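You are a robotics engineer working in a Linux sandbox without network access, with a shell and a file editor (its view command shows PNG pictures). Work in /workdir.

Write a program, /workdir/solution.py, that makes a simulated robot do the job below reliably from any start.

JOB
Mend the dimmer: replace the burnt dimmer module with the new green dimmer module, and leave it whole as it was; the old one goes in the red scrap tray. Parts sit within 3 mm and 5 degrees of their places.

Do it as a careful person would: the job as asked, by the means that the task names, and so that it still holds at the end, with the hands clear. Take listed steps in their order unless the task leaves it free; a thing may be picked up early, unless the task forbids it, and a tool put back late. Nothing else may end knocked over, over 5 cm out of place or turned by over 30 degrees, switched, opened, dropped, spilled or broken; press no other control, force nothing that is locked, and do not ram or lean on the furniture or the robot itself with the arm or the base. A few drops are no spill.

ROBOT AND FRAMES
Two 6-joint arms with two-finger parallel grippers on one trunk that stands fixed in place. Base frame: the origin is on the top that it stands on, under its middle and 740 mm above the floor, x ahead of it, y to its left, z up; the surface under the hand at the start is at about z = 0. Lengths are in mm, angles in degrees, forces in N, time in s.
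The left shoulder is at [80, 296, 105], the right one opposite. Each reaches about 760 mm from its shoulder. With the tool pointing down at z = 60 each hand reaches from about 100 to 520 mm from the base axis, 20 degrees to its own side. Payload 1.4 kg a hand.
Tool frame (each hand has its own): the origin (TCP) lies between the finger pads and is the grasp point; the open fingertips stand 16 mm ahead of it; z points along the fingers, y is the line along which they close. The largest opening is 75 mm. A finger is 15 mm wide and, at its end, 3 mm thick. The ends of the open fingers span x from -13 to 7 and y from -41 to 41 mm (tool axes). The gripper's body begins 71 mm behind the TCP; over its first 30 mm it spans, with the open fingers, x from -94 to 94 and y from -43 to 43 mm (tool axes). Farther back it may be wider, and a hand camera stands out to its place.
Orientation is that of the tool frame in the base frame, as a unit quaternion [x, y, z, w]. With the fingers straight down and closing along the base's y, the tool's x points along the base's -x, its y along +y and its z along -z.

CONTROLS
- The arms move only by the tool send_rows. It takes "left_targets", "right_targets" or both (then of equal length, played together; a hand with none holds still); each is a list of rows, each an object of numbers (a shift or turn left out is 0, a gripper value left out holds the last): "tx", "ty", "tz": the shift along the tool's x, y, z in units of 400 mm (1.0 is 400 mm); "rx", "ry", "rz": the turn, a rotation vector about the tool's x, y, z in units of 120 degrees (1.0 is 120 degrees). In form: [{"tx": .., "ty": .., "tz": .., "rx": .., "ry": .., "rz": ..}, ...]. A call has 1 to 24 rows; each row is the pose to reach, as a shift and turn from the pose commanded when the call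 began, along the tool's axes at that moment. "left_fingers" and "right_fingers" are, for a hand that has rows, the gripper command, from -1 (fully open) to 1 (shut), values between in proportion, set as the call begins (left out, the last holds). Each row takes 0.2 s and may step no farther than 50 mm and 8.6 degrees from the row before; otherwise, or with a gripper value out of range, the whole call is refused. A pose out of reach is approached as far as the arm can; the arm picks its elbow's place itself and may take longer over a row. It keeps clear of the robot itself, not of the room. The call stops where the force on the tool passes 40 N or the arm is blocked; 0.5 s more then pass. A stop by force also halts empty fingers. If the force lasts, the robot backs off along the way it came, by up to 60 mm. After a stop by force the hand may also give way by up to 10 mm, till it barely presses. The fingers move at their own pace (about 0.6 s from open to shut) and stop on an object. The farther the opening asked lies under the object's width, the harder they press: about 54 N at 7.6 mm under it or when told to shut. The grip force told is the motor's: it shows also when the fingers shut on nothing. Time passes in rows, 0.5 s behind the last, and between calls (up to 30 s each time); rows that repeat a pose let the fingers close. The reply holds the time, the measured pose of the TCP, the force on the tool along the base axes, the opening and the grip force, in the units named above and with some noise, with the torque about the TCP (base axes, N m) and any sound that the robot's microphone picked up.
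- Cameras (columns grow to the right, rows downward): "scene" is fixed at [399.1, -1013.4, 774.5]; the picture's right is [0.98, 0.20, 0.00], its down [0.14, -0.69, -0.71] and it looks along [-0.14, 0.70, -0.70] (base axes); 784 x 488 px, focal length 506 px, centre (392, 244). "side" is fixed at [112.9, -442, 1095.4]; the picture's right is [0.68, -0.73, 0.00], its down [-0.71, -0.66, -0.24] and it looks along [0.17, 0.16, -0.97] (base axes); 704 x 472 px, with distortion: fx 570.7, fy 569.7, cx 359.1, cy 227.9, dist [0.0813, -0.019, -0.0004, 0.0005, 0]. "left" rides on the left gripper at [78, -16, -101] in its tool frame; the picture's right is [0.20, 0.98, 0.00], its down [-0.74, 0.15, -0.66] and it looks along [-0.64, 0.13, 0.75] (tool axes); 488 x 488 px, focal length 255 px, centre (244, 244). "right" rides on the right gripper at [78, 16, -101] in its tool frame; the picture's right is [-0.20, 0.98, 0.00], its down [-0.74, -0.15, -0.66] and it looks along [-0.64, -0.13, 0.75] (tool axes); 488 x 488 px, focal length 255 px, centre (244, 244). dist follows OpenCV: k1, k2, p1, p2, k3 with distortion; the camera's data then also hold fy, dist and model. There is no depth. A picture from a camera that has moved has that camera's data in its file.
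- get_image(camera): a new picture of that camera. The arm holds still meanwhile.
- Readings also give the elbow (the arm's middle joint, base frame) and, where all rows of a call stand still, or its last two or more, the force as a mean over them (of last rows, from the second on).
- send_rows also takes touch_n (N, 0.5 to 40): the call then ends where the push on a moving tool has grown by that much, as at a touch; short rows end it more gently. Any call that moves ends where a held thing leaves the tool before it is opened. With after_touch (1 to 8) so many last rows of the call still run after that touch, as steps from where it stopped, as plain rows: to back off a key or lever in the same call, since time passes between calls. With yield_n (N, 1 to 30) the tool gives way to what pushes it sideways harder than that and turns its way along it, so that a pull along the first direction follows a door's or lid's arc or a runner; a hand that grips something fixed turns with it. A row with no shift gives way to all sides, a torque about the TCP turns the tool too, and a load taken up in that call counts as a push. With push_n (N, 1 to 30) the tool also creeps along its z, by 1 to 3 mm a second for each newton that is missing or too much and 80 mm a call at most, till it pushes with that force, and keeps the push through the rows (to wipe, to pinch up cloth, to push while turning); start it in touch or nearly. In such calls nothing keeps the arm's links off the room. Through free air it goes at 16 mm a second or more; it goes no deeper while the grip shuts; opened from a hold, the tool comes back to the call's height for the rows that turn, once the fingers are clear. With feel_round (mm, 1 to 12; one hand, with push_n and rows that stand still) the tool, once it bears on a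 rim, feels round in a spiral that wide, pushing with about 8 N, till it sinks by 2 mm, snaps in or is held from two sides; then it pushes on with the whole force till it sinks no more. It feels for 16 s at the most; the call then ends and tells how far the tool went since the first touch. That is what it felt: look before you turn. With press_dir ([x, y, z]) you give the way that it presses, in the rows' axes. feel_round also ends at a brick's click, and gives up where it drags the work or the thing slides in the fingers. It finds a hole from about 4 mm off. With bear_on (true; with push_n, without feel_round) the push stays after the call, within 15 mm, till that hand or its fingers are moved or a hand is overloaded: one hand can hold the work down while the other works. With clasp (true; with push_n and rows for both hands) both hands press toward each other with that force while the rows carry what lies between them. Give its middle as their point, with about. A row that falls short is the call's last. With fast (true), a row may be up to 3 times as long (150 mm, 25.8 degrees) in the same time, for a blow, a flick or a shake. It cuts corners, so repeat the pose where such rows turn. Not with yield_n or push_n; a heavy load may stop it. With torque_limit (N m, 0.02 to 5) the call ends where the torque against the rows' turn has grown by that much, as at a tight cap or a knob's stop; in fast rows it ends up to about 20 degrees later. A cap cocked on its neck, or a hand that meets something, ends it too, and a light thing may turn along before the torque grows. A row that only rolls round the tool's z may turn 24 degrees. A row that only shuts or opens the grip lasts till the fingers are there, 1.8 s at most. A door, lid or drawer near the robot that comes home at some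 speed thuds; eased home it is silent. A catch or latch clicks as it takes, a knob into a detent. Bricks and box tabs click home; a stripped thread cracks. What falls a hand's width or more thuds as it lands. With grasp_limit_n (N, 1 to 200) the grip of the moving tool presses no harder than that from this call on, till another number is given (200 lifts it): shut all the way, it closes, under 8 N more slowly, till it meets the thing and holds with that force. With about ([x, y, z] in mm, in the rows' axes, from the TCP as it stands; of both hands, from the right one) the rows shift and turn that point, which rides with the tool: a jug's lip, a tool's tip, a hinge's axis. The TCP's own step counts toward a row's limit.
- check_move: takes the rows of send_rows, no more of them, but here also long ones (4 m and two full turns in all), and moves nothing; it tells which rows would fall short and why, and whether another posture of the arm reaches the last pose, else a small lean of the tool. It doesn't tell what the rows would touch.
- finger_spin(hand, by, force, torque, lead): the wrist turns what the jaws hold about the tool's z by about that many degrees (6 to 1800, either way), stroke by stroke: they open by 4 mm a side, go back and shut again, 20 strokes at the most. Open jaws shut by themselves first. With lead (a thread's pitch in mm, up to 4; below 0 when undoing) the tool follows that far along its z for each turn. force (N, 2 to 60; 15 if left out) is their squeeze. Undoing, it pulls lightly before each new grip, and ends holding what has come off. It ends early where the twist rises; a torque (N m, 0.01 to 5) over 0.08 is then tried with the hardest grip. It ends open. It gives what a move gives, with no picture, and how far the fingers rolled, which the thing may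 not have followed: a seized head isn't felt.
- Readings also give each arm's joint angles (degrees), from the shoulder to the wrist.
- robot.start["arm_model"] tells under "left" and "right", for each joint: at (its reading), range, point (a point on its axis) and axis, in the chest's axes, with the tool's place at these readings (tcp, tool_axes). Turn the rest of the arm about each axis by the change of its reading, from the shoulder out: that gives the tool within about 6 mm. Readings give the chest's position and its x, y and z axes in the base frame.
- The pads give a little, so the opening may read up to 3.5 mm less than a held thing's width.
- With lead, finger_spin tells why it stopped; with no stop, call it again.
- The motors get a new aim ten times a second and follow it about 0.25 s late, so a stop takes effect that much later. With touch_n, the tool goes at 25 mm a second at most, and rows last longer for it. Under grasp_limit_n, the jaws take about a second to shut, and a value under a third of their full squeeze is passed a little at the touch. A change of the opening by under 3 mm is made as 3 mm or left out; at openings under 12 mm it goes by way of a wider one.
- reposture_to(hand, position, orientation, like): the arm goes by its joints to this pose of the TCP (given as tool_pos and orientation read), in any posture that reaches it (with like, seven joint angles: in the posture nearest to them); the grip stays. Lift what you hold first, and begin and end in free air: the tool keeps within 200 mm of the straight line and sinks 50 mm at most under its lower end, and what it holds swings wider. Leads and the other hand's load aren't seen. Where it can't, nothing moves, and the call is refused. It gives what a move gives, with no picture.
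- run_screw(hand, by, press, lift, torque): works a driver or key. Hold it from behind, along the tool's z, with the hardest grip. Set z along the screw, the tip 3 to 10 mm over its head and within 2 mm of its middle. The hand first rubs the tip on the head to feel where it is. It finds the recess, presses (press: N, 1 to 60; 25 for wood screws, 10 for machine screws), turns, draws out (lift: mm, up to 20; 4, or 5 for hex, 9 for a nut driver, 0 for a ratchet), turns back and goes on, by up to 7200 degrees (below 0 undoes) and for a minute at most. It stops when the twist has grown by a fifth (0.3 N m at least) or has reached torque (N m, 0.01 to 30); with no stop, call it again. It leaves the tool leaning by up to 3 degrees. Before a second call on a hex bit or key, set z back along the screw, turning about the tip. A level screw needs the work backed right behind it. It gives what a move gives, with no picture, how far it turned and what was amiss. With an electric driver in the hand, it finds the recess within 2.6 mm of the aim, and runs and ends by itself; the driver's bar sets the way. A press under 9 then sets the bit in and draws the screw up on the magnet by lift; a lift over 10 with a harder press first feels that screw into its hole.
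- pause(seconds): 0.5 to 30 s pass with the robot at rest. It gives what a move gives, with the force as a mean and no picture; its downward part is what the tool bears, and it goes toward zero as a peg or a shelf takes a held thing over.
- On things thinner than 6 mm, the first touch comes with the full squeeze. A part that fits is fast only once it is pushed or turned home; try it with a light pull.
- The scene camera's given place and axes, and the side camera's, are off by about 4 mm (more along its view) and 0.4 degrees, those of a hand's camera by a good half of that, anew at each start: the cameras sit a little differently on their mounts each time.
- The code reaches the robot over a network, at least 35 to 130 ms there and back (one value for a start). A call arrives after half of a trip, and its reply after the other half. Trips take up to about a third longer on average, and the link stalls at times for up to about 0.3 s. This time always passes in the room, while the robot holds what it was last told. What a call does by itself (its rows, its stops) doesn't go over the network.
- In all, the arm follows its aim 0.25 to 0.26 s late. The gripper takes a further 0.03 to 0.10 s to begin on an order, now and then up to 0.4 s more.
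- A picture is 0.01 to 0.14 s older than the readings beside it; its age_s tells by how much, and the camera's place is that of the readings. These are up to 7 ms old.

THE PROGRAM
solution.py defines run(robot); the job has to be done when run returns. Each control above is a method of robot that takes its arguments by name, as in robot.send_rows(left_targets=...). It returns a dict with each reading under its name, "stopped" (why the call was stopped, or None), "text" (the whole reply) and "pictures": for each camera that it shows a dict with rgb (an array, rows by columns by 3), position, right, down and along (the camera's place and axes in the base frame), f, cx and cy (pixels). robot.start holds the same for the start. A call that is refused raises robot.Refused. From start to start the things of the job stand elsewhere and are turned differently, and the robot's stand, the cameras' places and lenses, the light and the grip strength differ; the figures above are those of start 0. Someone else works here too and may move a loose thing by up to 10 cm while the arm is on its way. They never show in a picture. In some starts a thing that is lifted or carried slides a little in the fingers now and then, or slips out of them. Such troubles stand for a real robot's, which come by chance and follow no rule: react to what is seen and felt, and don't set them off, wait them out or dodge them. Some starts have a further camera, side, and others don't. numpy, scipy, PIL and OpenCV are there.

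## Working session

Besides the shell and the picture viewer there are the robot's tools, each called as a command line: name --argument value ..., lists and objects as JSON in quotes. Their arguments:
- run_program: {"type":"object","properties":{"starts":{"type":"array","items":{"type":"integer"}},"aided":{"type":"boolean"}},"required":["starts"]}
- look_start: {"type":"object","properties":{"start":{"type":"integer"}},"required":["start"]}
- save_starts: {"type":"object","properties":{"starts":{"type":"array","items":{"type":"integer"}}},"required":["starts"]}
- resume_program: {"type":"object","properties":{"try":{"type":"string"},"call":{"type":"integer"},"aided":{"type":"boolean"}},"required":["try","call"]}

Start 0 reads:
clock: 0.0
left_tool_pos: [301.1, 241.8, 117.4]
left_orientation: [0.002, 1.0, -0.007, 0.003]
left_force: [-0.3, 0.0, -0.4]
left_torque: [-0.05, -0.02, 0.02]
left_gripper_width: 74.9
left_gripper_force: 0.1
left_joint angles: [11.2, 3.7, 0.0, 102.5, 73.4, 89.3, 11.0]
left_elbow: [96.1, 293.0, 368.0]
right_tool_pos: [189.9, -629.4, 117.6]
right_orientation: [0.003, 1.0, -0.005, 0.0]
right_force: [0.7, -0.2, -0.6]
right_torque: [-0.01, -0.02, -0.02]
right_gripper_width: 74.9
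right_gripper_force: 0.1
right_joint angles: [-62.0, 21.8, 0.0, 80.1, 77.5, 90.3, -61.8]
right_elbow: [115.0, -404.0, 349.9]
chest position: [0.2, 0.0, 105.0]
chest axes: [[1.0, 0.0, 0.0], [0.0, 1.0, 0.0], [0.0, 0.0, 1.0]]
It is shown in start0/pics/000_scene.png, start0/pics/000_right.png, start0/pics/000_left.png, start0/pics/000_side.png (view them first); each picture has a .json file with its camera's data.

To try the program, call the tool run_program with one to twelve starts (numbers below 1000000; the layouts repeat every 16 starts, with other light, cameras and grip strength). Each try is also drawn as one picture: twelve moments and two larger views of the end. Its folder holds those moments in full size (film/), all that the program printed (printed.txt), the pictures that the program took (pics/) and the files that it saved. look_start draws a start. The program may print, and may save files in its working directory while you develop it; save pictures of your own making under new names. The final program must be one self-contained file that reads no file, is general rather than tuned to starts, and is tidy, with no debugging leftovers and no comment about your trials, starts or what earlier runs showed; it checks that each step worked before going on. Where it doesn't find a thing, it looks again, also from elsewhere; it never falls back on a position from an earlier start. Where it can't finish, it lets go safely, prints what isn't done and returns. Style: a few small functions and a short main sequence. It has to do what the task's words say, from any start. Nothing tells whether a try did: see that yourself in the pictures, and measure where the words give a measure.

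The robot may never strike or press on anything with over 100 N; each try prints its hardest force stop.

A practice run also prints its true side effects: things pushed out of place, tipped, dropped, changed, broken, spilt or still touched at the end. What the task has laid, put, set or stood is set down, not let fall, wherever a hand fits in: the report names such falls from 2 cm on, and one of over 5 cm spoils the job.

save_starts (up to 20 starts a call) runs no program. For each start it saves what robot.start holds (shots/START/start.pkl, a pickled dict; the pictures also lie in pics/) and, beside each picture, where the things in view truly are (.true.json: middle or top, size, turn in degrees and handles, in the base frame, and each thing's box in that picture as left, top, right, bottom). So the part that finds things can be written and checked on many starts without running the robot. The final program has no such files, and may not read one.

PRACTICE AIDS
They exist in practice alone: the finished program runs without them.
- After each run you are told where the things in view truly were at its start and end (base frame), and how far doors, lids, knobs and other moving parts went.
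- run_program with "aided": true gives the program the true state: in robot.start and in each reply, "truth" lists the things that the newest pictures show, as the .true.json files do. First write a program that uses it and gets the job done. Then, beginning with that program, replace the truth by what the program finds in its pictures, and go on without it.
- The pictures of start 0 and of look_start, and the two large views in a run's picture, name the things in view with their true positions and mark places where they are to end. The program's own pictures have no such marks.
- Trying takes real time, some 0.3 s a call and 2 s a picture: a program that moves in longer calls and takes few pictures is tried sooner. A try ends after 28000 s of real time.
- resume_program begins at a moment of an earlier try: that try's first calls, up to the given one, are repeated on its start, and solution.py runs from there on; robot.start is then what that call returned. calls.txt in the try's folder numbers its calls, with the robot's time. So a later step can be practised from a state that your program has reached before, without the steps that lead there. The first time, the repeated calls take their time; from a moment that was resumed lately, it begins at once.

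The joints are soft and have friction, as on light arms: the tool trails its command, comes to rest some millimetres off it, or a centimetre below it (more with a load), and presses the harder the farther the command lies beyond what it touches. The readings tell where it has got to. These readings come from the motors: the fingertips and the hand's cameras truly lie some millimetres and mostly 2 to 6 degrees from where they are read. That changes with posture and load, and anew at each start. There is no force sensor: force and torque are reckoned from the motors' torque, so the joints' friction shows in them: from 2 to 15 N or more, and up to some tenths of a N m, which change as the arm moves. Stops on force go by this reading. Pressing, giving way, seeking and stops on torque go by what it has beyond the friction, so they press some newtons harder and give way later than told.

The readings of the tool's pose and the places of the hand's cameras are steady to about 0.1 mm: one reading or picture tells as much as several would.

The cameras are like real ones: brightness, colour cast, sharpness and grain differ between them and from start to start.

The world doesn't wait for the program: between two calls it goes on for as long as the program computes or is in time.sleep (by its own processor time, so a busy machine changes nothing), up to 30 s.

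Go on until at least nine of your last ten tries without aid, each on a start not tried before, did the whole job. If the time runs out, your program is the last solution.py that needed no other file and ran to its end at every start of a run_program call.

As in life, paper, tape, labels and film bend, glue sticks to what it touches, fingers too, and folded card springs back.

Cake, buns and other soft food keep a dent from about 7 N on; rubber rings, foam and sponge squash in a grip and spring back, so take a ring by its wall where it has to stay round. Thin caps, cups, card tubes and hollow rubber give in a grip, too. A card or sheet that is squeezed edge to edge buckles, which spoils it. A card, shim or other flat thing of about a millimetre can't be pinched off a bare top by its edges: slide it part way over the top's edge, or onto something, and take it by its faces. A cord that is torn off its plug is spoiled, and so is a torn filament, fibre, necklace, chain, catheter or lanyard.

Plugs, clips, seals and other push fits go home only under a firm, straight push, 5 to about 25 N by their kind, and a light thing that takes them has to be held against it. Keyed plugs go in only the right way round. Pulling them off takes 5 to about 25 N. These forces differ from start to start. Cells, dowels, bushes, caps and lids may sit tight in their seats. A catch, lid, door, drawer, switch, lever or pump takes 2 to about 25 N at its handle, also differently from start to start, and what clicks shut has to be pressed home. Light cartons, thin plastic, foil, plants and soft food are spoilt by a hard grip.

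```bash
cd /workdir; ls -laR . | head -50; cat start0/pics/*.json; nproc; python3 -c "import cv2, scipy, numpy; print(cv2.__version__, scipy.__version__, numpy.__version__)"
```

```text
.:
total 16
drwxr-xr-x  4 agent agent 4096 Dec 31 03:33 .
drwxr-xr-x 22 root  root  4096 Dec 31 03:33 ..
drwxr-xr-x  2 agent agent 4096 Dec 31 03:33 pics
drwxr-xr-x  3 agent agent 4096 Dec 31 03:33 start0

./pics:
total 8
drwxr-xr-x 2 agent agent 4096 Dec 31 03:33 .
drwxr-xr-x 4 agent agent 4096 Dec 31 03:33 ..

./start0:
total 12
drwxr-xr-x 3 agent agent 4096 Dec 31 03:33 .
drwxr-xr-x 4 agent agent 4096 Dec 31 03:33 ..
drwxr-xr-x 2 agent agent 4096 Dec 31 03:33 pics

./start0/pics:
total 1492
drwxr-xr-x 2 agent agent   4096 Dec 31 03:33 .
drwxr-xr-x 3 agent agent   4096 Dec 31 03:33 ..
-rw-r--r-- 1 agent agent    195 Jan  1  1970 000_left.json
-rw-r--r-- 1 agent agent 307141 Jan  1  1970 000_left.png
-rw-r--r-- 1 agent agent    198 Jan  1  1970 000_right.json
-rw-r--r-- 1 agent agent 247784 Jan  1  1970 000_right.png
-rw-r--r-- 1 agent agent    195 Jan  1  1970 000_scene.json
-rw-r--r-- 1 agent agent 507099 Jan  1  1970 000_scene.png
-rw-r--r-- 1 agent agent    273 Jan  1  1970 000_side.json
-rw-r--r-- 1 agent agent 438178 Jan  1  1970 000_side.png
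{"position": [222.9, 226.5, 217.8], "right": [-0.1992, 0.9798, -0.0138], "down": [0.7359, 0.1589, 0.6581], "along": [0.6471, 0.121, -0.7528], "f": 254.8, "cx": 244.0, "cy": 244.0, "age_s": 0.043}{"position": [111.4, -611.8, 218.0], "right": [0.2077, 0.9781, -0.0103], "down": [0.7382, -0.1498, 0.6578], "along": [0.6418, -0.1443, -0.7532], "f": 254.8, "cx": 244.0, "cy": 244.0, "age_s": 0.048}{"position": [399.1, -1013.4, 774.5], "right": [0.9802, 0.1979, 0.0], "down": [0.139, -0.6885, -0.7118], "along": [-0.1408, 0.6977, -0.7024], "f": 506.3, "cx": 392.0, "cy": 244.0, "age_s": 0.112}{"position": [112.9, -442.0, 1095.4], "right": [0.6815, -0.7318, 0.0], "down": [-0.711, -0.662, -0.2372], "along": [0.1736, 0.1616, -0.9715], "f": 570.7, "cx": 359.1, "cy": 227.9, "fy": 569.7, "dist": [0.0813, -0.019, -0.0004, 0.0005, 0], "model": "radial", "age_s": 0.116}2
4.12.0 1.16.1 2.3.5
```

View /workdir/start0/pics/000_scene.png

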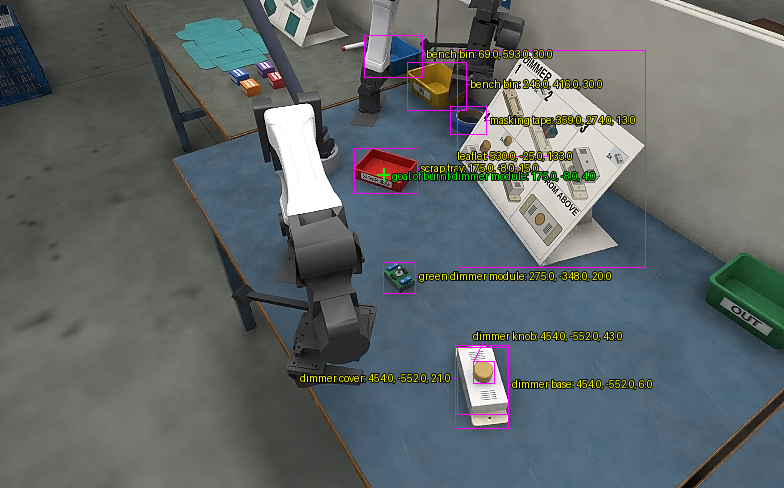

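View /workdir/start0/pics/000_right.png

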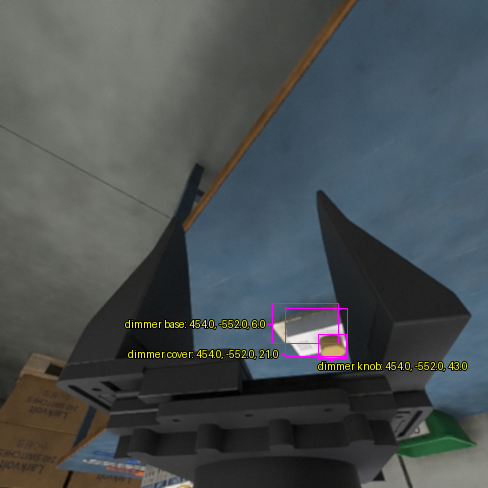

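View /workdir/start0/pics/000_left.png

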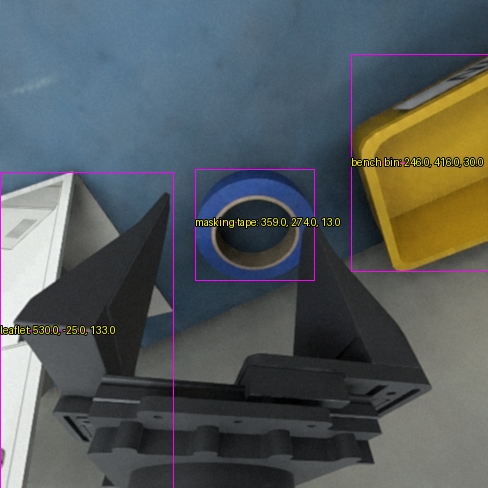

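View /workdir/start0/pics/000_side.png

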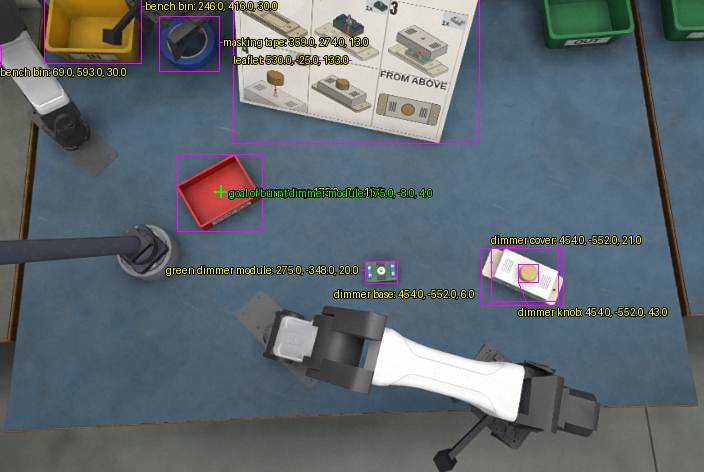

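save_starts --starts '[0,1,2,3,4,5,6,7,8,9,10,11,12,13,14,15]'

```text
shots/0: start.pkl, pics/000_scene.true.json, pics/000_right.true.json, pics/000_left.true.json, pics/000_side.true.json
shots/1: start.pkl, pics/000_scene.true.json, pics/000_right.true.json, pics/000_left.true.json, pics/000_side.true.json
shots/2: start.pkl, pics/000_scene.true.json, pics/000_right.true.json, pics/000_left.true.json, pics/000_side.true.json
shots/3: start.pkl, pics/000_scene.true.json, pics/000_right.true.json, pics/000_left.true.json, pics/000_side.true.json
shots/4: start.pkl, pics/000_scene.true.json, pics/000_right.true.json, pics/000_left.true.json, pics/000_side.true.json
shots/5: start.pkl, pics/000_scene.true.json, pics/000_right.true.json, pics/000_left.true.json, pics/000_side.true.json
shots/6: start.pkl, pics/000_scene.true.json, pics/000_right.true.json, pics/000_left.true.json, pics/000_side.true.json
shots/7: start.pkl, pics/000_scene.true.json, pics/000_right.true.json, pics/000_left.true.json, pics/000_side.true.json
shots/8: start.pkl, pics/000_scene.true.json, pics/000_right.true.json, pics/000_left.true.json, pics/000_side.true.json
shots/9: start.pkl, pics/000_scene.true.json, pics/000_right.true.json, pics/000_left.true.json, pics/000_side.true.json
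shots/10: start.pkl, pics/000_scene.true.json, pics/000_right.true.json, pics/000_left.true.json, pics/000_side.true.json
shots/11: start.pkl, pics/000_scene.true.json, pics/000_right.true.json, pics/000_left.true.json, pics/000_side.true.json
shots/12: start.pkl, pics/000_scene.true.json, pics/000_right.true.json, pics/000_left.true.json, pics/000_side.true.json
shots/13: start.pkl, pics/000_scene.true.json, pics/000_right.true.json, pics/000_left.true.json, pics/000_side.true.json
shots/14: start.pkl, pics/000_scene.true.json, pics/000_right.true.json, pics/000_left.true.json, pics/000_side.true.json
shots/15: start.pkl, pics/000_scene.true.json, pics/000_right.true.json, pics/000_left.true.json, pics/000_side.true.json
```

```bash
cd /workdir; ls shots/0 shots/0/pics; cat shots/0/pics/000_scene.true.json; echo; python3 -c "
import pickle
d=pickle.load(open('shots/0/start.pkl','rb'))
for k,v in d.items():
    if k=='pictures':
        for c,p in v.items(): print(c,{a:(b if a!='rgb' else b.shape) for a,b in p.items()})
    else: print(k,repr(v))
"
```

```text
shots/0:
pics
start.pkl

shots/0/pics:
000_left.json
000_left.png
000_left.true.json
000_right.json
000_right.png
000_right.true.json
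000_scene.json
000_scene.png
000_scene.true.json
000_side.json
000_side.png
000_side.true.json
{"time_s": 0.0, "things": [{"name": "dimmer base", "centre": [454.0, -552.0, 6.0], "size": [146.0, 59.0, 12.0], "yaw": -72.0, "tilt": 0, "foot_top_z": [0.0, 12.0], "box": [455, 345, 508, 428]}, {"name": "green dimmer module", "centre": [275.0, -348.0, 20.0], "size": [58.0, 38.0, 39.0], "yaw": -43.0, "tilt": 0, "foot_top_z": [0.0, 39.0], "box": [383, 262, 415, 293]}, {"name": "dimmer cover", "centre": [454.0, -552.0, 21.0], "size": [105.0, 59.0, 25.0], "yaw": -72.0, "tilt": 0, "foot_top_z": [8.0, 33.0], "box": [457, 347, 508, 414]}, {"name": "dimmer knob", "centre": [454.0, -552.0, 43.0], "size": [32.0, 32.0, 18.0], "yaw": -72.0, "tilt": 0, "foot_top_z": [34.0, 52.0], "box": [473, 361, 494, 383]}, {"name": "red scrap tray", "top": [175.0, -8.0, 4.0], "size": [116.0, 86.0], "yaw": -15.0}, {"name": "masking tape", "centre": [359.0, 274.0, 13.0], "size": [112.0, 112.0, 25.0], "yaw": 39.0, "tilt": 0, "foot_top_z": [0.0, 25.0], "box": [450, 106, 486, 134]}, {"name": "bench bin", "centre": [246.0, 416.0, 30.0], "size": [160.0, 120.0, 60.0], "yaw": -47.0, "tilt": 0, "foot_top_z": [0.0, 60.0], "box": [407, 62, 466, 110]}, {"name": "scrap tray", "centre": [175.0, -8.0, 15.0], "size": [130.0, 100.0, 30.0], "yaw": -15.0, "tilt": 0, "foot_top_z": [0.0, 30.0], "box": [354, 148, 417, 193]}, {"name": "leaflet", "centre": [530.0, -25.0, 133.0], "size": [420.0, 193.0, 265.0], "yaw": -60.0, "tilt": 0, "foot_top_z": [0.0, 265.0], "box": [457, 50, 645, 267]}, {"name": "bench bin", "centre": [69.0, 593.0, 30.0], "size": [160.0, 120.0, 60.0], "yaw": -43.0, "tilt": 0, "foot_top_z": [0.0, 60.0], "box": [364, 35, 422, 77]}]}
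stopped None
text 'clock: 0.0\nleft_tool_pos: [301.1, 241.8, 117.4]\nleft_orientation: [0.002, 1.0, -0.007, 0.003]\nleft_force: [-0.3, 0.0, -0.4]\nleft_torque: [-0.05, -0.02, 0.02]\nleft_gripper_width: 74.9\nleft_gripper_force: 0.1\nleft_joint angles: [11.2, 3.7, 0.0, 102.5, 73.4, 89.3, 11.0]\nleft_elbow: [96.1, 293.0, 368.0]\nright_tool_pos: [189.9, -629.4, 117.6]\nright_orientation: [0.003, 1.0, -0.005, 0.0]\nright_force: [0.7, -0.2, -0.6]\nright_torque: [-0.01, -0.02, -0.02]\nright_gripper_width: 74.9\nright_gripper_force: 0.1\nright_joint angles: [-62.0, 21.8, 0.0, 80.1, 77.5, 90.3, -61.8]\nright_elbow: [115.0, -404.0, 349.9]\nchest position: [0.2, 0.0, 105.0]\nchest axes: [[1.0, 0.0, 0.0], [0.0, 1.0, 0.0], [0.0, 0.0, 1.0]]'
clock 0.0
left_tool_pos [301.1, 241.8, 117.4]
left_orientation [0.002, 1.0, -0.007, 0.003]
left_force [-0.3, 0.0, -0.4]
left_torque [-0.05, -0.02, 0.02]
left_gripper_width 74.9
left_gripper_force 0.1
left_joint angles [11.2, 3.7, 0.0, 102.5, 73.4, 89.3, 11.0]
left_elbow [96.1, 293.0, 368.0]
right_tool_pos [189.9, -629.4, 117.6]
right_orientation [0.003, 1.0, -0.005, 0.0]
right_force [0.7, -0.2, -0.6]
right_torque [-0.01, -0.02, -0.02]
right_gripper_width 74.9
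right_gripper_force 0.1
right_joint angles [-62.0, 21.8, 0.0, 80.1, 77.5, 90.3, -61.8]
right_elbow [115.0, -404.0, 349.9]
chest position [0.2, 0.0, 105.0]
chest axes [[1.0, 0.0, 0.0], [0.0, 1.0, 0.0], [0.0, 0.0, 1.0]]
scene {'position': array([  399.1, -1013.4,   774.5]), 'right': array([0.9802, 0.1979, 0.    ]), 'down': array([ 0.139 , -0.6885, -0.7118]), 'along': array([-0.1408,  0.6977, -0.7024]), 'f': 506.3, 'cx': 392.0, 'cy': 244.0, 'age_s': 0.112, 'rgb': (488, 784, 3)}
right {'position': array([ 111.4, -611.8,  218. ]), 'right': array([ 0.2077,  0.9781, -0.0103]), 'down': array([ 0.7382, -0.1498,  0.6578]), 'along': array([ 0.6418, -0.1443, -0.7532]), 'f': 254.8, 'cx': 244.0, 'cy': 244.0, 'age_s': 0.048, 'rgb': (488, 488, 3)}
left {'position': array([222.9, 226.5, 217.8]), 'right': array([-0.1992,  0.9798, -0.0138]), 'down': array([0.7359, 0.1589, 0.6581]), 'along': array([ 0.6471,  0.121 , -0.7528]), 'f': 254.8, 'cx': 244.0, 'cy': 244.0, 'age_s': 0.043, 'rgb': (488, 488, 3)}
side {'position': array([ 112.9, -442. , 1095.4]), 'right': array([ 0.6815, -0.7318,  0.    ]), 'down': array([-0.711 , -0.662 , -0.2372]), 'along': array([ 0.1736,  0.1616, -0.9715]), 'f': 570.7, 'cx': 359.1, 'cy': 227.9, 'fy': 569.7, 'dist': array([ 0.0813, -0.019 , -0.0004,  0.0005,  0.    ]), 'model': 'radial', 'age_s': 0.116, 'rgb': (472, 704, 3)}
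arm_model {'left': {'at': [11.2, 3.72, 0.0, 102.49, 73.36, 89.31, 11.0], 'range': [[-148.0, 173.0], [-88.0, 118.0], [0.0, 0.0], [2.0, 175.0], [-88.0, 88.0], [2.0, 178.0], [-118.0, 118.0]], 'point': [[60.0, 300.0, -40.9], [79.6, 296.1, 0.0], [79.6, 296.1, 0.0], [96.4, 292.8, 263.5], [343.6, 243.8, 252.7], [382.9, 236.1, 179.0], [344.4, 243.3, 143.4]], 'axis': [[0.0, 0.0, -1.0], [0.1942, 0.981, 0.0], [0.0, 0.0, 0.0], [0.1942, 0.981, 0.0], [0.1942, 0.981, 0.0], [0.9809, -0.1942, 0.0076], [-0.0051, 0.0133, 0.9999]], 'slides': [False, False, False, False, False, False, False], 'tcp': [301.0, 241.7, 12.2], 'tool_axes': [[-1.0, 0.0035, -0.0051], [0.0035, 0.9999, -0.0133], [0.0051, -0.0133, -0.9999]]}, 'right': {'at': [-62.05, 21.85, 0.0, 80.12, 77.51, 90.31, -61.76], 'range': [[-148.0, 173.0], [-88.0, 118.0], [0.0, 0.0], [2.0, 175.0], [-88.0, 88.0], [2.0, 178.0], [-118.0, 118.0]], 'point': [[60.0, -300.0, -40.9], [69.4, -317.7, 0.0], [69.4, -317.7, 0.0], [115.4, -404.4, 245.1], [233.6, -627.1, 253.0], [252.4, -662.6, 179.3], [233.9, -628.1, 143.7]], 'axis': [[0.0, 0.0, 1.0], [0.8833, 0.4687, 0.0], [0.0, 0.0, 0.0], [0.8833, 0.4687, 0.0], [0.8833, 0.4687, 0.0], [-0.4687, 0.8833, -0.0091], [-0.0005, -0.0106, -0.9999]], 'slides': [False, False, False, False, False, False, False], 'tcp': [189.8, -629.3, 12.7], 'tool_axes': [[-1.0, 0.0051, 0.0004], [0.0051, 0.9999, -0.0106], [-0.0005, -0.0106, -0.9999]]}}
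```

```bash
cd /workdir; python3 -c "
import pickle,json,glob
import numpy as np
for s in range(16):
    d=pickle.load(open(f'shots/{s}/start.pkl','rb'))
    print('---',s,list(d['pictures'].keys()), d['left_tool_pos'], d['right_tool_pos'], d['chest position'])
    print('   scene',d['pictures']['scene']['position'],d['pictures']['scene']['f'],d['pictures']['scene']['rgb'].shape, d['pictures']['right']['f'],d['pictures']['right']['rgb'].shape, [k for k in d['pictures']['right'] if k=='dist'], [k for k in d['pictures']['scene'] if k=='dist'])
    seen={}
    for f in sorted(glob.glob(f'shots/{s}/pics/*.true.json')):
        for t in json.load(open(f))['things']:
            key=(t['name'],tuple(t.get('centre',t.get('top'))))
            seen.setdefault(key,[t,[]])[1].append(f.split('_')[1].split('.')[0])
    for k,(t,c) in seen.items(): print('   ',t['name'],t.get('centre',t.get('top')),t['size'],t['yaw'],c)
"
```

```text
--- 0 ['scene', 'right', 'left', 'side'] [301.1, 241.8, 117.4] [189.9, -629.4, 117.6] [0.2, 0.0, 105.0]
   scene [  399.1 -1013.4   774.5] 506.3 (488, 784, 3) 254.8 (488, 488, 3) [] []
    dimmer base [454.0, -552.0, 6.0] [146.0, 59.0, 12.0] -72.0 ['left', 'right', 'scene', 'side']
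    green dimmer module [275.0, -348.0, 20.0] [58.0, 38.0, 39.0] -43.0 ['left', 'right', 'scene', 'side']
    dimmer cover [454.0, -552.0, 21.0] [105.0, 59.0, 25.0] -72.0 ['left', 'right', 'scene', 'side']
    dimmer knob [454.0, -552.0, 43.0] [32.0, 32.0, 18.0] -72.0 ['left', 'right', 'scene', 'side']
    red scrap tray [175.0, -8.0, 4.0] [116.0, 86.0] -15.0 ['left', 'right', 'scene', 'side']
    masking tape [359.0, 274.0, 13.0] [112.0, 112.0, 25.0] 39.0 ['left', 'right', 'scene', 'side']
    bench bin [246.0, 416.0, 30.0] [160.0, 120.0, 60.0] -47.0 ['left', 'right', 'scene', 'side']
    scrap tray [175.0, -8.0, 15.0] [130.0, 100.0, 30.0] -15.0 ['left', 'right', 'scene', 'side']
    leaflet [530.0, -25.0, 133.0] [420.0, 193.0, 265.0] -60.0 ['left', 'right', 'scene', 'side']
    bench bin [69.0, 593.0, 30.0] [160.0, 120.0, 60.0] -43.0 ['left', 'right', 'scene', 'side']
--- 1 ['scene', 'right', 'left', 'side'] [397.0, 294.3, 115.6] [397.8, -294.3, 121.0] [0.1, -0.1, 104.9]
   scene [-207.4 -545.7  733.9] 646.9 (488, 784, 3) 254.8 (488, 488, 3) [] []
    dimmer base [224.0, 183.0, 6.0] [146.0, 59.0, 12.0] -127.0 ['left', 'right', 'scene', 'side']
    green dimmer module [222.0, -40.0, 20.0] [58.0, 38.0, 39.0] -120.0 ['left', 'right', 'scene', 'side']
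    dimmer cover [224.0, 183.0, 21.0] [105.0, 59.0, 25.0] -127.0 ['left', 'right', 'scene', 'side']
    dimmer knob [224.0, 183.0, 43.0] [32.0, 32.0, 18.0] -127.0 ['left', 'right', 'scene', 'side']
    red scrap tray [123.0, 561.0, 4.0] [116.0, 86.0] -80.0 ['left', 'right', 'scene', 'side']
    leaflet [496.0, 109.0, 133.0] [420.0, 193.0, 265.0] -98.0 ['left', 'right', 'scene', 'side']
    bench bin [668.0, -280.0, 30.0] [160.0, 120.0, 60.0] -88.0 ['left', 'right', 'scene', 'side']
    masking tape [648.0, 540.0, 13.0] [112.0, 112.0, 25.0] -6.0 ['left', 'right', 'scene', 'side']
    scrap tray [123.0, 561.0, 15.0] [130.0, 100.0, 30.0] -80.0 ['left', 'right', 'scene', 'side']
--- 2 ['scene', 'right', 'left', 'side'] [397.8, 294.7, 119.1] [387.4, -220.5, 124.7] [-0.1, 0.2, 105.0]
   scene [ 754.8 1437.4 1139. ] 670.4 (488, 784, 3) 254.8 (488, 488, 3) [] []
    dimmer base [284.0, 252.0, 6.0] [146.0, 59.0, 12.0] -55.0 ['left', 'right', 'scene', 'side']
    green dimmer module [100.0, 54.0, 20.0] [58.0, 38.0, 39.0] 103.0 ['left', 'right', 'scene', 'side']
    dimmer cover [284.0, 252.0, 21.0] [105.0, 59.0, 25.0] -55.0 ['left', 'right', 'scene', 'side']
    dimmer knob [284.0, 252.0, 43.0] [32.0, 32.0, 18.0] -55.0 ['left', 'right', 'scene', 'side']
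    red scrap tray [503.0, 394.0, 4.0] [116.0, 86.0] -135.0 ['left', 'right', 'scene', 'side']
    scrap tray [503.0, 394.0, 15.0] [130.0, 100.0, 30.0] -135.0 ['left', 'right', 'scene', 'side']
    leaflet [551.0, -29.0, 133.0] [420.0, 193.0, 265.0] -150.0 ['left', 'right', 'scene', 'side']
    bench bin [274.0, -458.0, 30.0] [160.0, 120.0, 60.0] -133.0 ['left', 'right', 'scene', 'side']
--- 3 ['scene', 'right', 'left', 'side'] [389.1, 220.3, 116.0] [399.6, -295.0, 120.9] [-0.0, -0.2, 105.1]
   scene [-338.3 -161.7  775.4] 670.4 (488, 784, 3) 254.8 (488, 488, 3) [] []
    dimmer base [238.0, -284.0, 6.0] [146.0, 59.0, 12.0] -100.0 ['left', 'right', 'scene', 'side']
    green dimmer module [374.0, -162.0, 20.0] [58.0, 38.0, 39.0] -115.0 ['left', 'right', 'scene', 'side']
    dimmer cover [238.0, -284.0, 21.0] [105.0, 59.0, 25.0] -100.0 ['left', 'right', 'scene', 'side']
    dimmer knob [238.0, -284.0, 43.0] [32.0, 32.0, 18.0] -100.0 ['left', 'right', 'scene', 'side']
    red scrap tray [153.0, 42.0, 4.0] [116.0, 86.0] -13.0 ['left', 'right', 'scene', 'side']
    masking tape [359.0, 345.0, 13.0] [112.0, 112.0, 25.0] 39.0 ['left', 'right', 'scene', 'side']
    leaflet [570.0, -40.0, 133.0] [420.0, 193.0, 265.0] -41.0 ['left', 'right', 'scene', 'side']
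    scrap tray [153.0, 42.0, 15.0] [130.0, 100.0, 30.0] -13.0 ['left', 'right', 'scene', 'side']
--- 4 ['scene', 'right', 'left', 'side'] [397.9, 295.7, 115.9] [398.0, -294.8, 121.0] [-0.0, -0.0, 104.9]
   scene [ 20.4 313.4 904.8] 623.5 (488, 784, 3) 254.8 (488, 488, 3) [] []
    dimmer base [275.0, 187.0, 6.0] [146.0, 59.0, 12.0] -143.0 ['left', 'right', 'scene', 'side']
    green dimmer module [247.0, 48.0, 20.0] [58.0, 38.0, 39.0] -112.0 ['left', 'right', 'scene', 'side']
    dimmer cover [275.0, 187.0, 21.0] [105.0, 59.0, 25.0] -143.0 ['left', 'right', 'scene', 'side']
    dimmer knob [275.0, 187.0, 43.0] [32.0, 32.0, 18.0] -143.0 ['left', 'right', 'scene', 'side']
    red scrap tray [697.0, 162.0, 4.0] [116.0, 86.0] -178.0 ['left', 'right', 'scene', 'side']
    leaflet [539.0, -136.0, 133.0] [420.0, 193.0, 265.0] -173.0 ['left', 'right', 'scene', 'side']
    scrap tray [697.0, 162.0, 15.0] [130.0, 100.0, 30.0] -178.0 ['left', 'right', 'scene', 'side']
    masking tape [740.0, -348.0, 13.0] [112.0, 112.0, 25.0] -96.0 ['left', 'right', 'scene', 'side']
--- 5 ['scene', 'right', 'left', 'side'] [396.6, 294.4, 115.3] [398.7, -294.9, 120.5] [-0.0, -0.0, 105.0]
   scene [ -423.4 -1100.7  1367.1] 670.4 (488, 784, 3) 254.8 (488, 488, 3) [] []
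    dimmer base [264.0, -342.0, 6.0] [146.0, 59.0, 12.0] -26.0 ['left', 'right', 'scene', 'side']
    green dimmer module [351.0, -526.0, 20.0] [58.0, 38.0, 39.0] -93.0 ['left', 'right', 'scene', 'side']
    dimmer cover [264.0, -342.0, 21.0] [105.0, 59.0, 25.0] -26.0 ['left', 'right', 'scene', 'side']
    dimmer knob [264.0, -342.0, 43.0] [32.0, 32.0, 18.0] -26.0 ['left', 'right', 'scene', 'side']
    red scrap tray [182.0, -141.0, 4.0] [116.0, 86.0] -46.0 ['left', 'right', 'scene', 'side']
    leaflet [578.0, -161.0, 133.0] [420.0, 193.0, 265.0] -82.0 ['left', 'right', 'scene', 'side']
    scrap tray [182.0, -141.0, 15.0] [130.0, 100.0, 30.0] -46.0 ['left', 'right', 'scene', 'side']
    masking tape [698.0, 190.0, 13.0] [112.0, 112.0, 25.0] -6.0 ['left', 'right', 'scene', 'side']
    bench bin [718.0, 370.0, 30.0] [160.0, 120.0, 60.0] -92.0 ['left', 'right', 'scene', 'side']
--- 6 ['scene', 'right', 'left', 'side'] [397.8, 295.3, 115.6] [397.8, -295.2, 120.2] [-0.2, 0.1, 105.2]
   scene [ -29.2  674.8 1150.4] 670.4 (488, 784, 3) 254.8 (488, 488, 3) [] []
    dimmer base [229.0, -214.0, 6.0] [146.0, 59.0, 12.0] -121.0 ['left', 'right', 'scene', 'side']
    green dimmer module [314.0, -373.0, 20.0] [58.0, 38.0, 39.0] -150.0 ['left', 'right', 'scene', 'side']
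    dimmer cover [229.0, -214.0, 21.0] [105.0, 59.0, 25.0] -121.0 ['left', 'right', 'scene', 'side']
    dimmer knob [229.0, -214.0, 43.0] [32.0, 32.0, 18.0] -121.0 ['left', 'right', 'scene', 'side']
    red scrap tray [344.0, 290.0, 4.0] [116.0, 86.0] -102.0 ['left', 'right', 'scene', 'side']
    scrap tray [344.0, 290.0, 15.0] [130.0, 100.0, 30.0] -102.0 ['left', 'right', 'scene', 'side']
    masking tape [698.0, 290.0, 13.0] [112.0, 112.0, 25.0] -6.0 ['left', 'right', 'scene', 'side']
    leaflet [600.0, -13.0, 133.0] [420.0, 193.0, 265.0] -102.0 ['left', 'right', 'scene', 'side']
    bench bin [718.0, 470.0, 30.0] [160.0, 120.0, 60.0] -92.0 ['left', 'right', 'scene', 'side']
    bench bin [718.0, -530.0, 30.0] [160.0, 120.0, 60.0] -88.0 ['left', 'right', 'scene', 'side']
--- 7 ['scene', 'right', 'left', 'side'] [397.3, 295.1, 116.2] [388.4, -219.9, 121.7] [0.0, 0.0, 104.9]
   scene [-30.9 610.8 838. ] 527.8 (488, 784, 3) 254.8 (488, 488, 3) [] []
    dimmer base [248.0, -112.0, 6.0] [146.0, 59.0, 12.0] -104.0 ['left', 'right', 'scene', 'side']
    green dimmer module [326.0, -431.0, 20.0] [58.0, 38.0, 39.0] -6.0 ['left', 'right', 'scene', 'side']
    dimmer cover [248.0, -112.0, 21.0] [105.0, 59.0, 25.0] -104.0 ['left', 'right', 'scene', 'side']
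    dimmer knob [248.0, -112.0, 43.0] [32.0, 32.0, 18.0] -104.0 ['left', 'right', 'scene', 'side']
    red scrap tray [267.0, 354.0, 4.0] [116.0, 86.0] -58.0 ['left', 'right', 'scene', 'side']
    scrap tray [267.0, 354.0, 15.0] [130.0, 100.0, 30.0] -58.0 ['left', 'right', 'scene', 'side']
    leaflet [551.0, -57.0, 133.0] [420.0, 193.0, 265.0] -108.0 ['left', 'right', 'scene', 'side']
    masking tape [648.0, 340.0, 13.0] [112.0, 112.0, 25.0] -6.0 ['left', 'right', 'scene', 'side']
    bench bin [668.0, 520.0, 30.0] [160.0, 120.0, 60.0] -92.0 ['left', 'right', 'scene', 'side']
    bench bin [668.0, -480.0, 30.0] [160.0, 120.0, 60.0] -88.0 ['left', 'right', 'scene', 'side']
--- 8 ['scene', 'right', 'left', 'side'] [385.1, 220.6, 139.0] [394.5, -295.2, 124.6] [-0.1, -0.1, 104.8]
   scene [-481.8 -164.2  617.5] 670.4 (488, 784, 3) 254.8 (488, 488, 3) [] []
    dimmer base [337.0, -217.0, 6.0] [146.0, 59.0, 12.0] -112.0 ['left', 'right', 'scene', 'side']
    green dimmer module [398.0, -437.0, 20.0] [58.0, 38.0, 39.0] 120.0 ['left', 'right', 'scene', 'side']
    dimmer cover [337.0, -217.0, 21.0] [105.0, 59.0, 25.0] -112.0 ['left', 'right', 'scene', 'side']
    dimmer knob [337.0, -217.0, 43.0] [32.0, 32.0, 18.0] -112.0 ['left', 'right', 'scene', 'side']
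    red scrap tray [183.0, 23.0, 4.0] [116.0, 86.0] -32.0 ['left', 'right', 'scene', 'side']
    masking tape [359.0, 274.0, 13.0] [112.0, 112.0, 25.0] 39.0 ['left', 'right', 'scene', 'side']
    bench bin [246.0, 416.0, 30.0] [160.0, 120.0, 60.0] -47.0 ['left', 'right', 'scene', 'side']
    leaflet [567.0, -46.0, 133.0] [420.0, 193.0, 265.0] -48.0 ['left', 'right', 'scene', 'side']
    scrap tray [183.0, 23.0, 15.0] [130.0, 100.0, 30.0] -32.0 ['left', 'right', 'scene', 'side']
--- 9 ['scene', 'right', 'left', 'side'] [397.7, 294.0, 116.5] [397.4, -293.9, 122.0] [-0.0, -0.0, 104.8]
   scene [-268.1  407.6  757.6] 670.4 (488, 784, 3) 254.8 (488, 488, 3) [] []
    dimmer base [207.0, -42.0, 6.0] [146.0, 59.0, 12.0] -50.0 ['left', 'right', 'scene', 'side']
    green dimmer module [289.0, -404.0, 20.0] [58.0, 38.0, 39.0] -138.0 ['left', 'right', 'scene', 'side']
    dimmer cover [207.0, -42.0, 21.0] [105.0, 59.0, 25.0] -50.0 ['left', 'right', 'scene', 'side']
    dimmer knob [207.0, -42.0, 43.0] [32.0, 32.0, 18.0] -50.0 ['left', 'right', 'scene', 'side']
    red scrap tray [211.0, 200.0, 4.0] [116.0, 86.0] -125.0 ['left', 'right', 'scene', 'side']
    scrap tray [211.0, 200.0, 15.0] [130.0, 100.0, 30.0] -125.0 ['left', 'right', 'scene', 'side']
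    leaflet [495.0, -50.0, 133.0] [420.0, 193.0, 265.0] -90.0 ['left', 'right', 'scene', 'side']
    masking tape [648.0, 290.0, 13.0] [112.0, 112.0, 25.0] -6.0 ['left', 'right', 'scene', 'side']
    bench bin [668.0, 470.0, 30.0] [160.0, 120.0, 60.0] -92.0 ['left', 'right', 'scene', 'side']
    bench bin [668.0, -530.0, 30.0] [160.0, 120.0, 60.0] -88.0 ['left', 'right', 'scene', 'side']
--- 10 ['scene', 'right', 'left', 'side'] [398.1, 294.3, 122.0] [394.6, -295.1, 127.8] [0.1, -0.1, 104.8]
   scene [-60.7 509.4 810.2] 576.3 (488, 784, 3) 254.8 (488, 488, 3) [] []
    dimmer base [400.0, -76.0, 6.0] [146.0, 59.0, 12.0] -96.0 ['left', 'right', 'scene', 'side']
    green dimmer module [235.0, -141.0, 20.0] [58.0, 38.0, 39.0] -156.0 ['left', 'right', 'scene', 'side']
    dimmer cover [400.0, -76.0, 21.0] [105.0, 59.0, 25.0] -96.0 ['left', 'right', 'scene', 'side']
    dimmer knob [400.0, -76.0, 43.0] [32.0, 32.0, 18.0] -96.0 ['left', 'right', 'scene', 'side']
    red scrap tray [265.0, 319.0, 4.0] [116.0, 86.0] -66.0 ['left', 'right', 'scene', 'side']
    scrap tray [265.0, 319.0, 15.0] [130.0, 100.0, 30.0] -66.0 ['left', 'right', 'scene', 'side']
    leaflet [579.0, -84.0, 133.0] [420.0, 193.0, 265.0] -91.0 ['left', 'right', 'scene', 'side']
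    masking tape [698.0, 290.0, 13.0] [112.0, 112.0, 25.0] -6.0 ['left', 'right', 'scene', 'side']
    bench bin [718.0, 470.0, 30.0] [160.0, 120.0, 60.0] -92.0 ['left', 'right', 'scene', 'side']
    bench bin [718.0, -530.0, 30.0] [160.0, 120.0, 60.0] -88.0 ['left', 'right', 'scene', 'side']
--- 11 ['scene', 'right', 'left', 'side'] [305.7, 301.4, 128.2] [399.2, -295.0, 123.4] [-0.1, 0.2, 105.1]
   scene [-376.2  210.   598.8] 670.4 (488, 784, 3) 254.8 (488, 488, 3) [] []
    dimmer base [372.0, -249.0, 6.0] [146.0, 59.0, 12.0] -109.0 ['left', 'right', 'scene', 'side']
    green dimmer module [484.0, -344.0, 20.0] [58.0, 38.0, 39.0] 158.0 ['left', 'right', 'scene', 'side']
    dimmer cover [372.0, -249.0, 21.0] [105.0, 59.0, 25.0] -109.0 ['left', 'right', 'scene', 'side']
    dimmer knob [372.0, -249.0, 43.0] [32.0, 32.0, 18.0] -109.0 ['left', 'right', 'scene', 'side']
    red scrap tray [278.0, -85.0, 4.0] [116.0, 86.0] 33.0 ['left', 'right', 'scene', 'side']
    masking tape [288.0, 416.0, 13.0] [112.0, 112.0, 25.0] 39.0 ['left', 'right', 'scene', 'side']
    scrap tray [278.0, -85.0, 15.0] [130.0, 100.0, 30.0] 33.0 ['left', 'right', 'scene', 'side']
    leaflet [506.0, 69.0, 133.0] [420.0, 193.0, 265.0] -43.0 ['left', 'right', 'scene', 'side']
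--- 12 ['scene', 'right', 'left', 'side'] [398.8, 294.4, 115.4] [398.8, -294.9, 121.0] [-0.1, -0.1, 105.0]
   scene [-290.3 -505.5  764.9] 596.8 (488, 784, 3) 254.8 (488, 488, 3) [] []
    dimmer base [313.0, -82.0, 6.0] [146.0, 59.0, 12.0] -32.0 ['left', 'right', 'scene', 'side']
    green dimmer module [258.0, -452.0, 20.0] [58.0, 38.0, 39.0] -61.0 ['left', 'right', 'scene', 'side']
    dimmer cover [313.0, -82.0, 21.0] [105.0, 59.0, 25.0] -32.0 ['left', 'right', 'scene', 'side']
    dimmer knob [313.0, -82.0, 43.0] [32.0, 32.0, 18.0] -32.0 ['left', 'right', 'scene', 'side']
    red scrap tray [344.0, 306.0, 4.0] [116.0, 86.0] -51.0 ['left', 'right', 'scene', 'side']
    scrap tray [344.0, 306.0, 15.0] [130.0, 100.0, 30.0] -51.0 ['left', 'right', 'scene', 'side']
    masking tape [698.0, 290.0, 13.0] [112.0, 112.0, 25.0] -6.0 ['left', 'right', 'scene', 'side']
    leaflet [591.0, -30.0, 133.0] [420.0, 193.0, 265.0] -104.0 ['left', 'right', 'scene', 'side']
    bench bin [718.0, 470.0, 30.0] [160.0, 120.0, 60.0] -92.0 ['left', 'right', 'scene', 'side']
    bench bin [718.0, -530.0, 30.0] [160.0, 120.0, 60.0] -88.0 ['left', 'right', 'scene', 'side']
--- 13 ['scene', 'right', 'left', 'side'] [397.6, 294.9, 116.2] [398.0, -295.3, 121.4] [0.1, 0.1, 105.1]
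   scene [  26.1 -737.9 1009.1] 670.4 (488, 784, 3) 254.8 (488, 488, 3) [] []
    dimmer base [365.0, 284.0, 6.0] [146.0, 59.0, 12.0] 24.0 ['left', 'right', 'scene', 'side']
    green dimmer module [435.0, 413.0, 20.0] [58.0, 38.0, 39.0] -78.0 ['left', 'right', 'scene', 'side']
    dimmer cover [365.0, 284.0, 21.0] [105.0, 59.0, 25.0] 24.0 ['left', 'right', 'scene', 'side']
    dimmer knob [365.0, 284.0, 43.0] [32.0, 32.0, 18.0] 24.0 ['left', 'right', 'scene', 'side']
    red scrap tray [134.0, 113.0, 4.0] [116.0, 86.0] 71.0 ['left', 'right', 'scene', 'side']
    scrap tray [134.0, 113.0, 15.0] [130.0, 100.0, 30.0] 71.0 ['left', 'right', 'scene', 'side']
    leaflet [66.0, 574.0, 133.0] [420.0, 193.0, 265.0] 42.0 ['left', 'right', 'scene', 'side']
--- 14 ['scene', 'right', 'left', 'side'] [398.0, 294.4, 115.9] [398.3, -295.1, 121.1] [0.1, 0.0, 104.9]
   scene [ -98.9 -488.   724.7] 670.4 (488, 784, 3) 254.8 (488, 488, 3) [] []
    dimmer base [220.0, 228.0, 6.0] [146.0, 59.0, 12.0] -112.0 ['left', 'right', 'scene', 'side']
    green dimmer module [408.0, 60.0, 20.0] [58.0, 38.0, 39.0] 39.0 ['left', 'right', 'scene', 'side']
    dimmer cover [220.0, 228.0, 21.0] [105.0, 59.0, 25.0] -112.0 ['left', 'right', 'scene', 'side']
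    dimmer knob [220.0, 228.0, 43.0] [32.0, 32.0, 18.0] -112.0 ['left', 'right', 'scene', 'side']
    red scrap tray [258.0, 492.0, 4.0] [116.0, 86.0] -80.0 ['left', 'right', 'scene', 'side']
    leaflet [629.0, 170.0, 133.0] [420.0, 193.0, 265.0] -78.0 ['left', 'right', 'scene', 'side']
    scrap tray [258.0, 492.0, 15.0] [130.0, 100.0, 30.0] -80.0 ['left', 'right', 'scene', 'side']
    bench bin [718.0, -330.0, 30.0] [160.0, 120.0, 60.0] -88.0 ['left', 'right', 'scene', 'side']
    masking tape [698.0, 490.0, 13.0] [112.0, 112.0, 25.0] -6.0 ['left', 'right', 'scene', 'side']
--- 15 ['scene', 'right', 'left', 'side'] [306.1, 295.3, 127.5] [399.6, -294.9, 121.0] [0.2, -0.1, 105.1]
   scene [-230.9  330.1  723.5] 670.4 (488, 784, 3) 254.8 (488, 488, 3) [] []
    dimmer base [396.0, -173.0, 6.0] [146.0, 59.0, 12.0] 14.0 ['left', 'right', 'scene', 'side']
    green dimmer module [292.0, -252.0, 20.0] [58.0, 38.0, 39.0] 173.0 ['left', 'right', 'scene', 'side']
    dimmer cover [396.0, -173.0, 21.0] [105.0, 59.0, 25.0] 14.0 ['left', 'right', 'scene', 'side']
    dimmer knob [396.0, -173.0, 43.0] [32.0, 32.0, 18.0] 14.0 ['left', 'right', 'scene', 'side']
    red scrap tray [200.0, 18.0, 4.0] [116.0, 86.0] -83.0 ['left', 'right', 'scene', 'side']
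    masking tape [359.0, 345.0, 13.0] [112.0, 112.0, 25.0] 39.0 ['left', 'right', 'scene', 'side']
    bench bin [246.0, 486.0, 30.0] [160.0, 120.0, 60.0] -47.0 ['left', 'right', 'scene', 'side']
    scrap tray [200.0, 18.0, 15.0] [130.0, 100.0, 30.0] -83.0 ['left', 'right', 'scene', 'side']
    leaflet [576.0, 16.0, 133.0] [420.0, 193.0, 265.0] -57.0 ['left', 'right', 'scene', 'side']
    bench bin [69.0, 663.0, 30.0] [160.0, 120.0, 60.0] -43.0 ['left', 'right', 'scene', 'side']
```

```bash
cd /workdir; mkdir -p v; python3 -c "
import pickle,cv2
import numpy as np
ims=[]
for s in range(16):
    d=pickle.load(open(f'shots/{s}/start.pkl','rb'))
    im=d['pictures']['scene']['rgb'][:,:,::-1]
    im=cv2.resize(im,(784,488))
    cv2.putText(im,str(s),(10,30),0,1,(0,255,255),2)
    ims.append(im)
for k in range(4):
    a=ims[4*k:4*k+4]
    cv2.imwrite(f'v/scenes{k}.png',np.vstack([np.hstack(a[:2]),np.hstack(a[2:])]))
d=pickle.load(open(f'shots/0/start.pkl','rb'))
im=d['pictures']['side']['rgb'][:,:,::-1]
cv2.imwrite('v/leaf.png',cv2.resize(im[0:150,230:490],None,fx=5,fy=5,interpolation=cv2.INTER_CUBIC))
"
```

```text
(no output)
```

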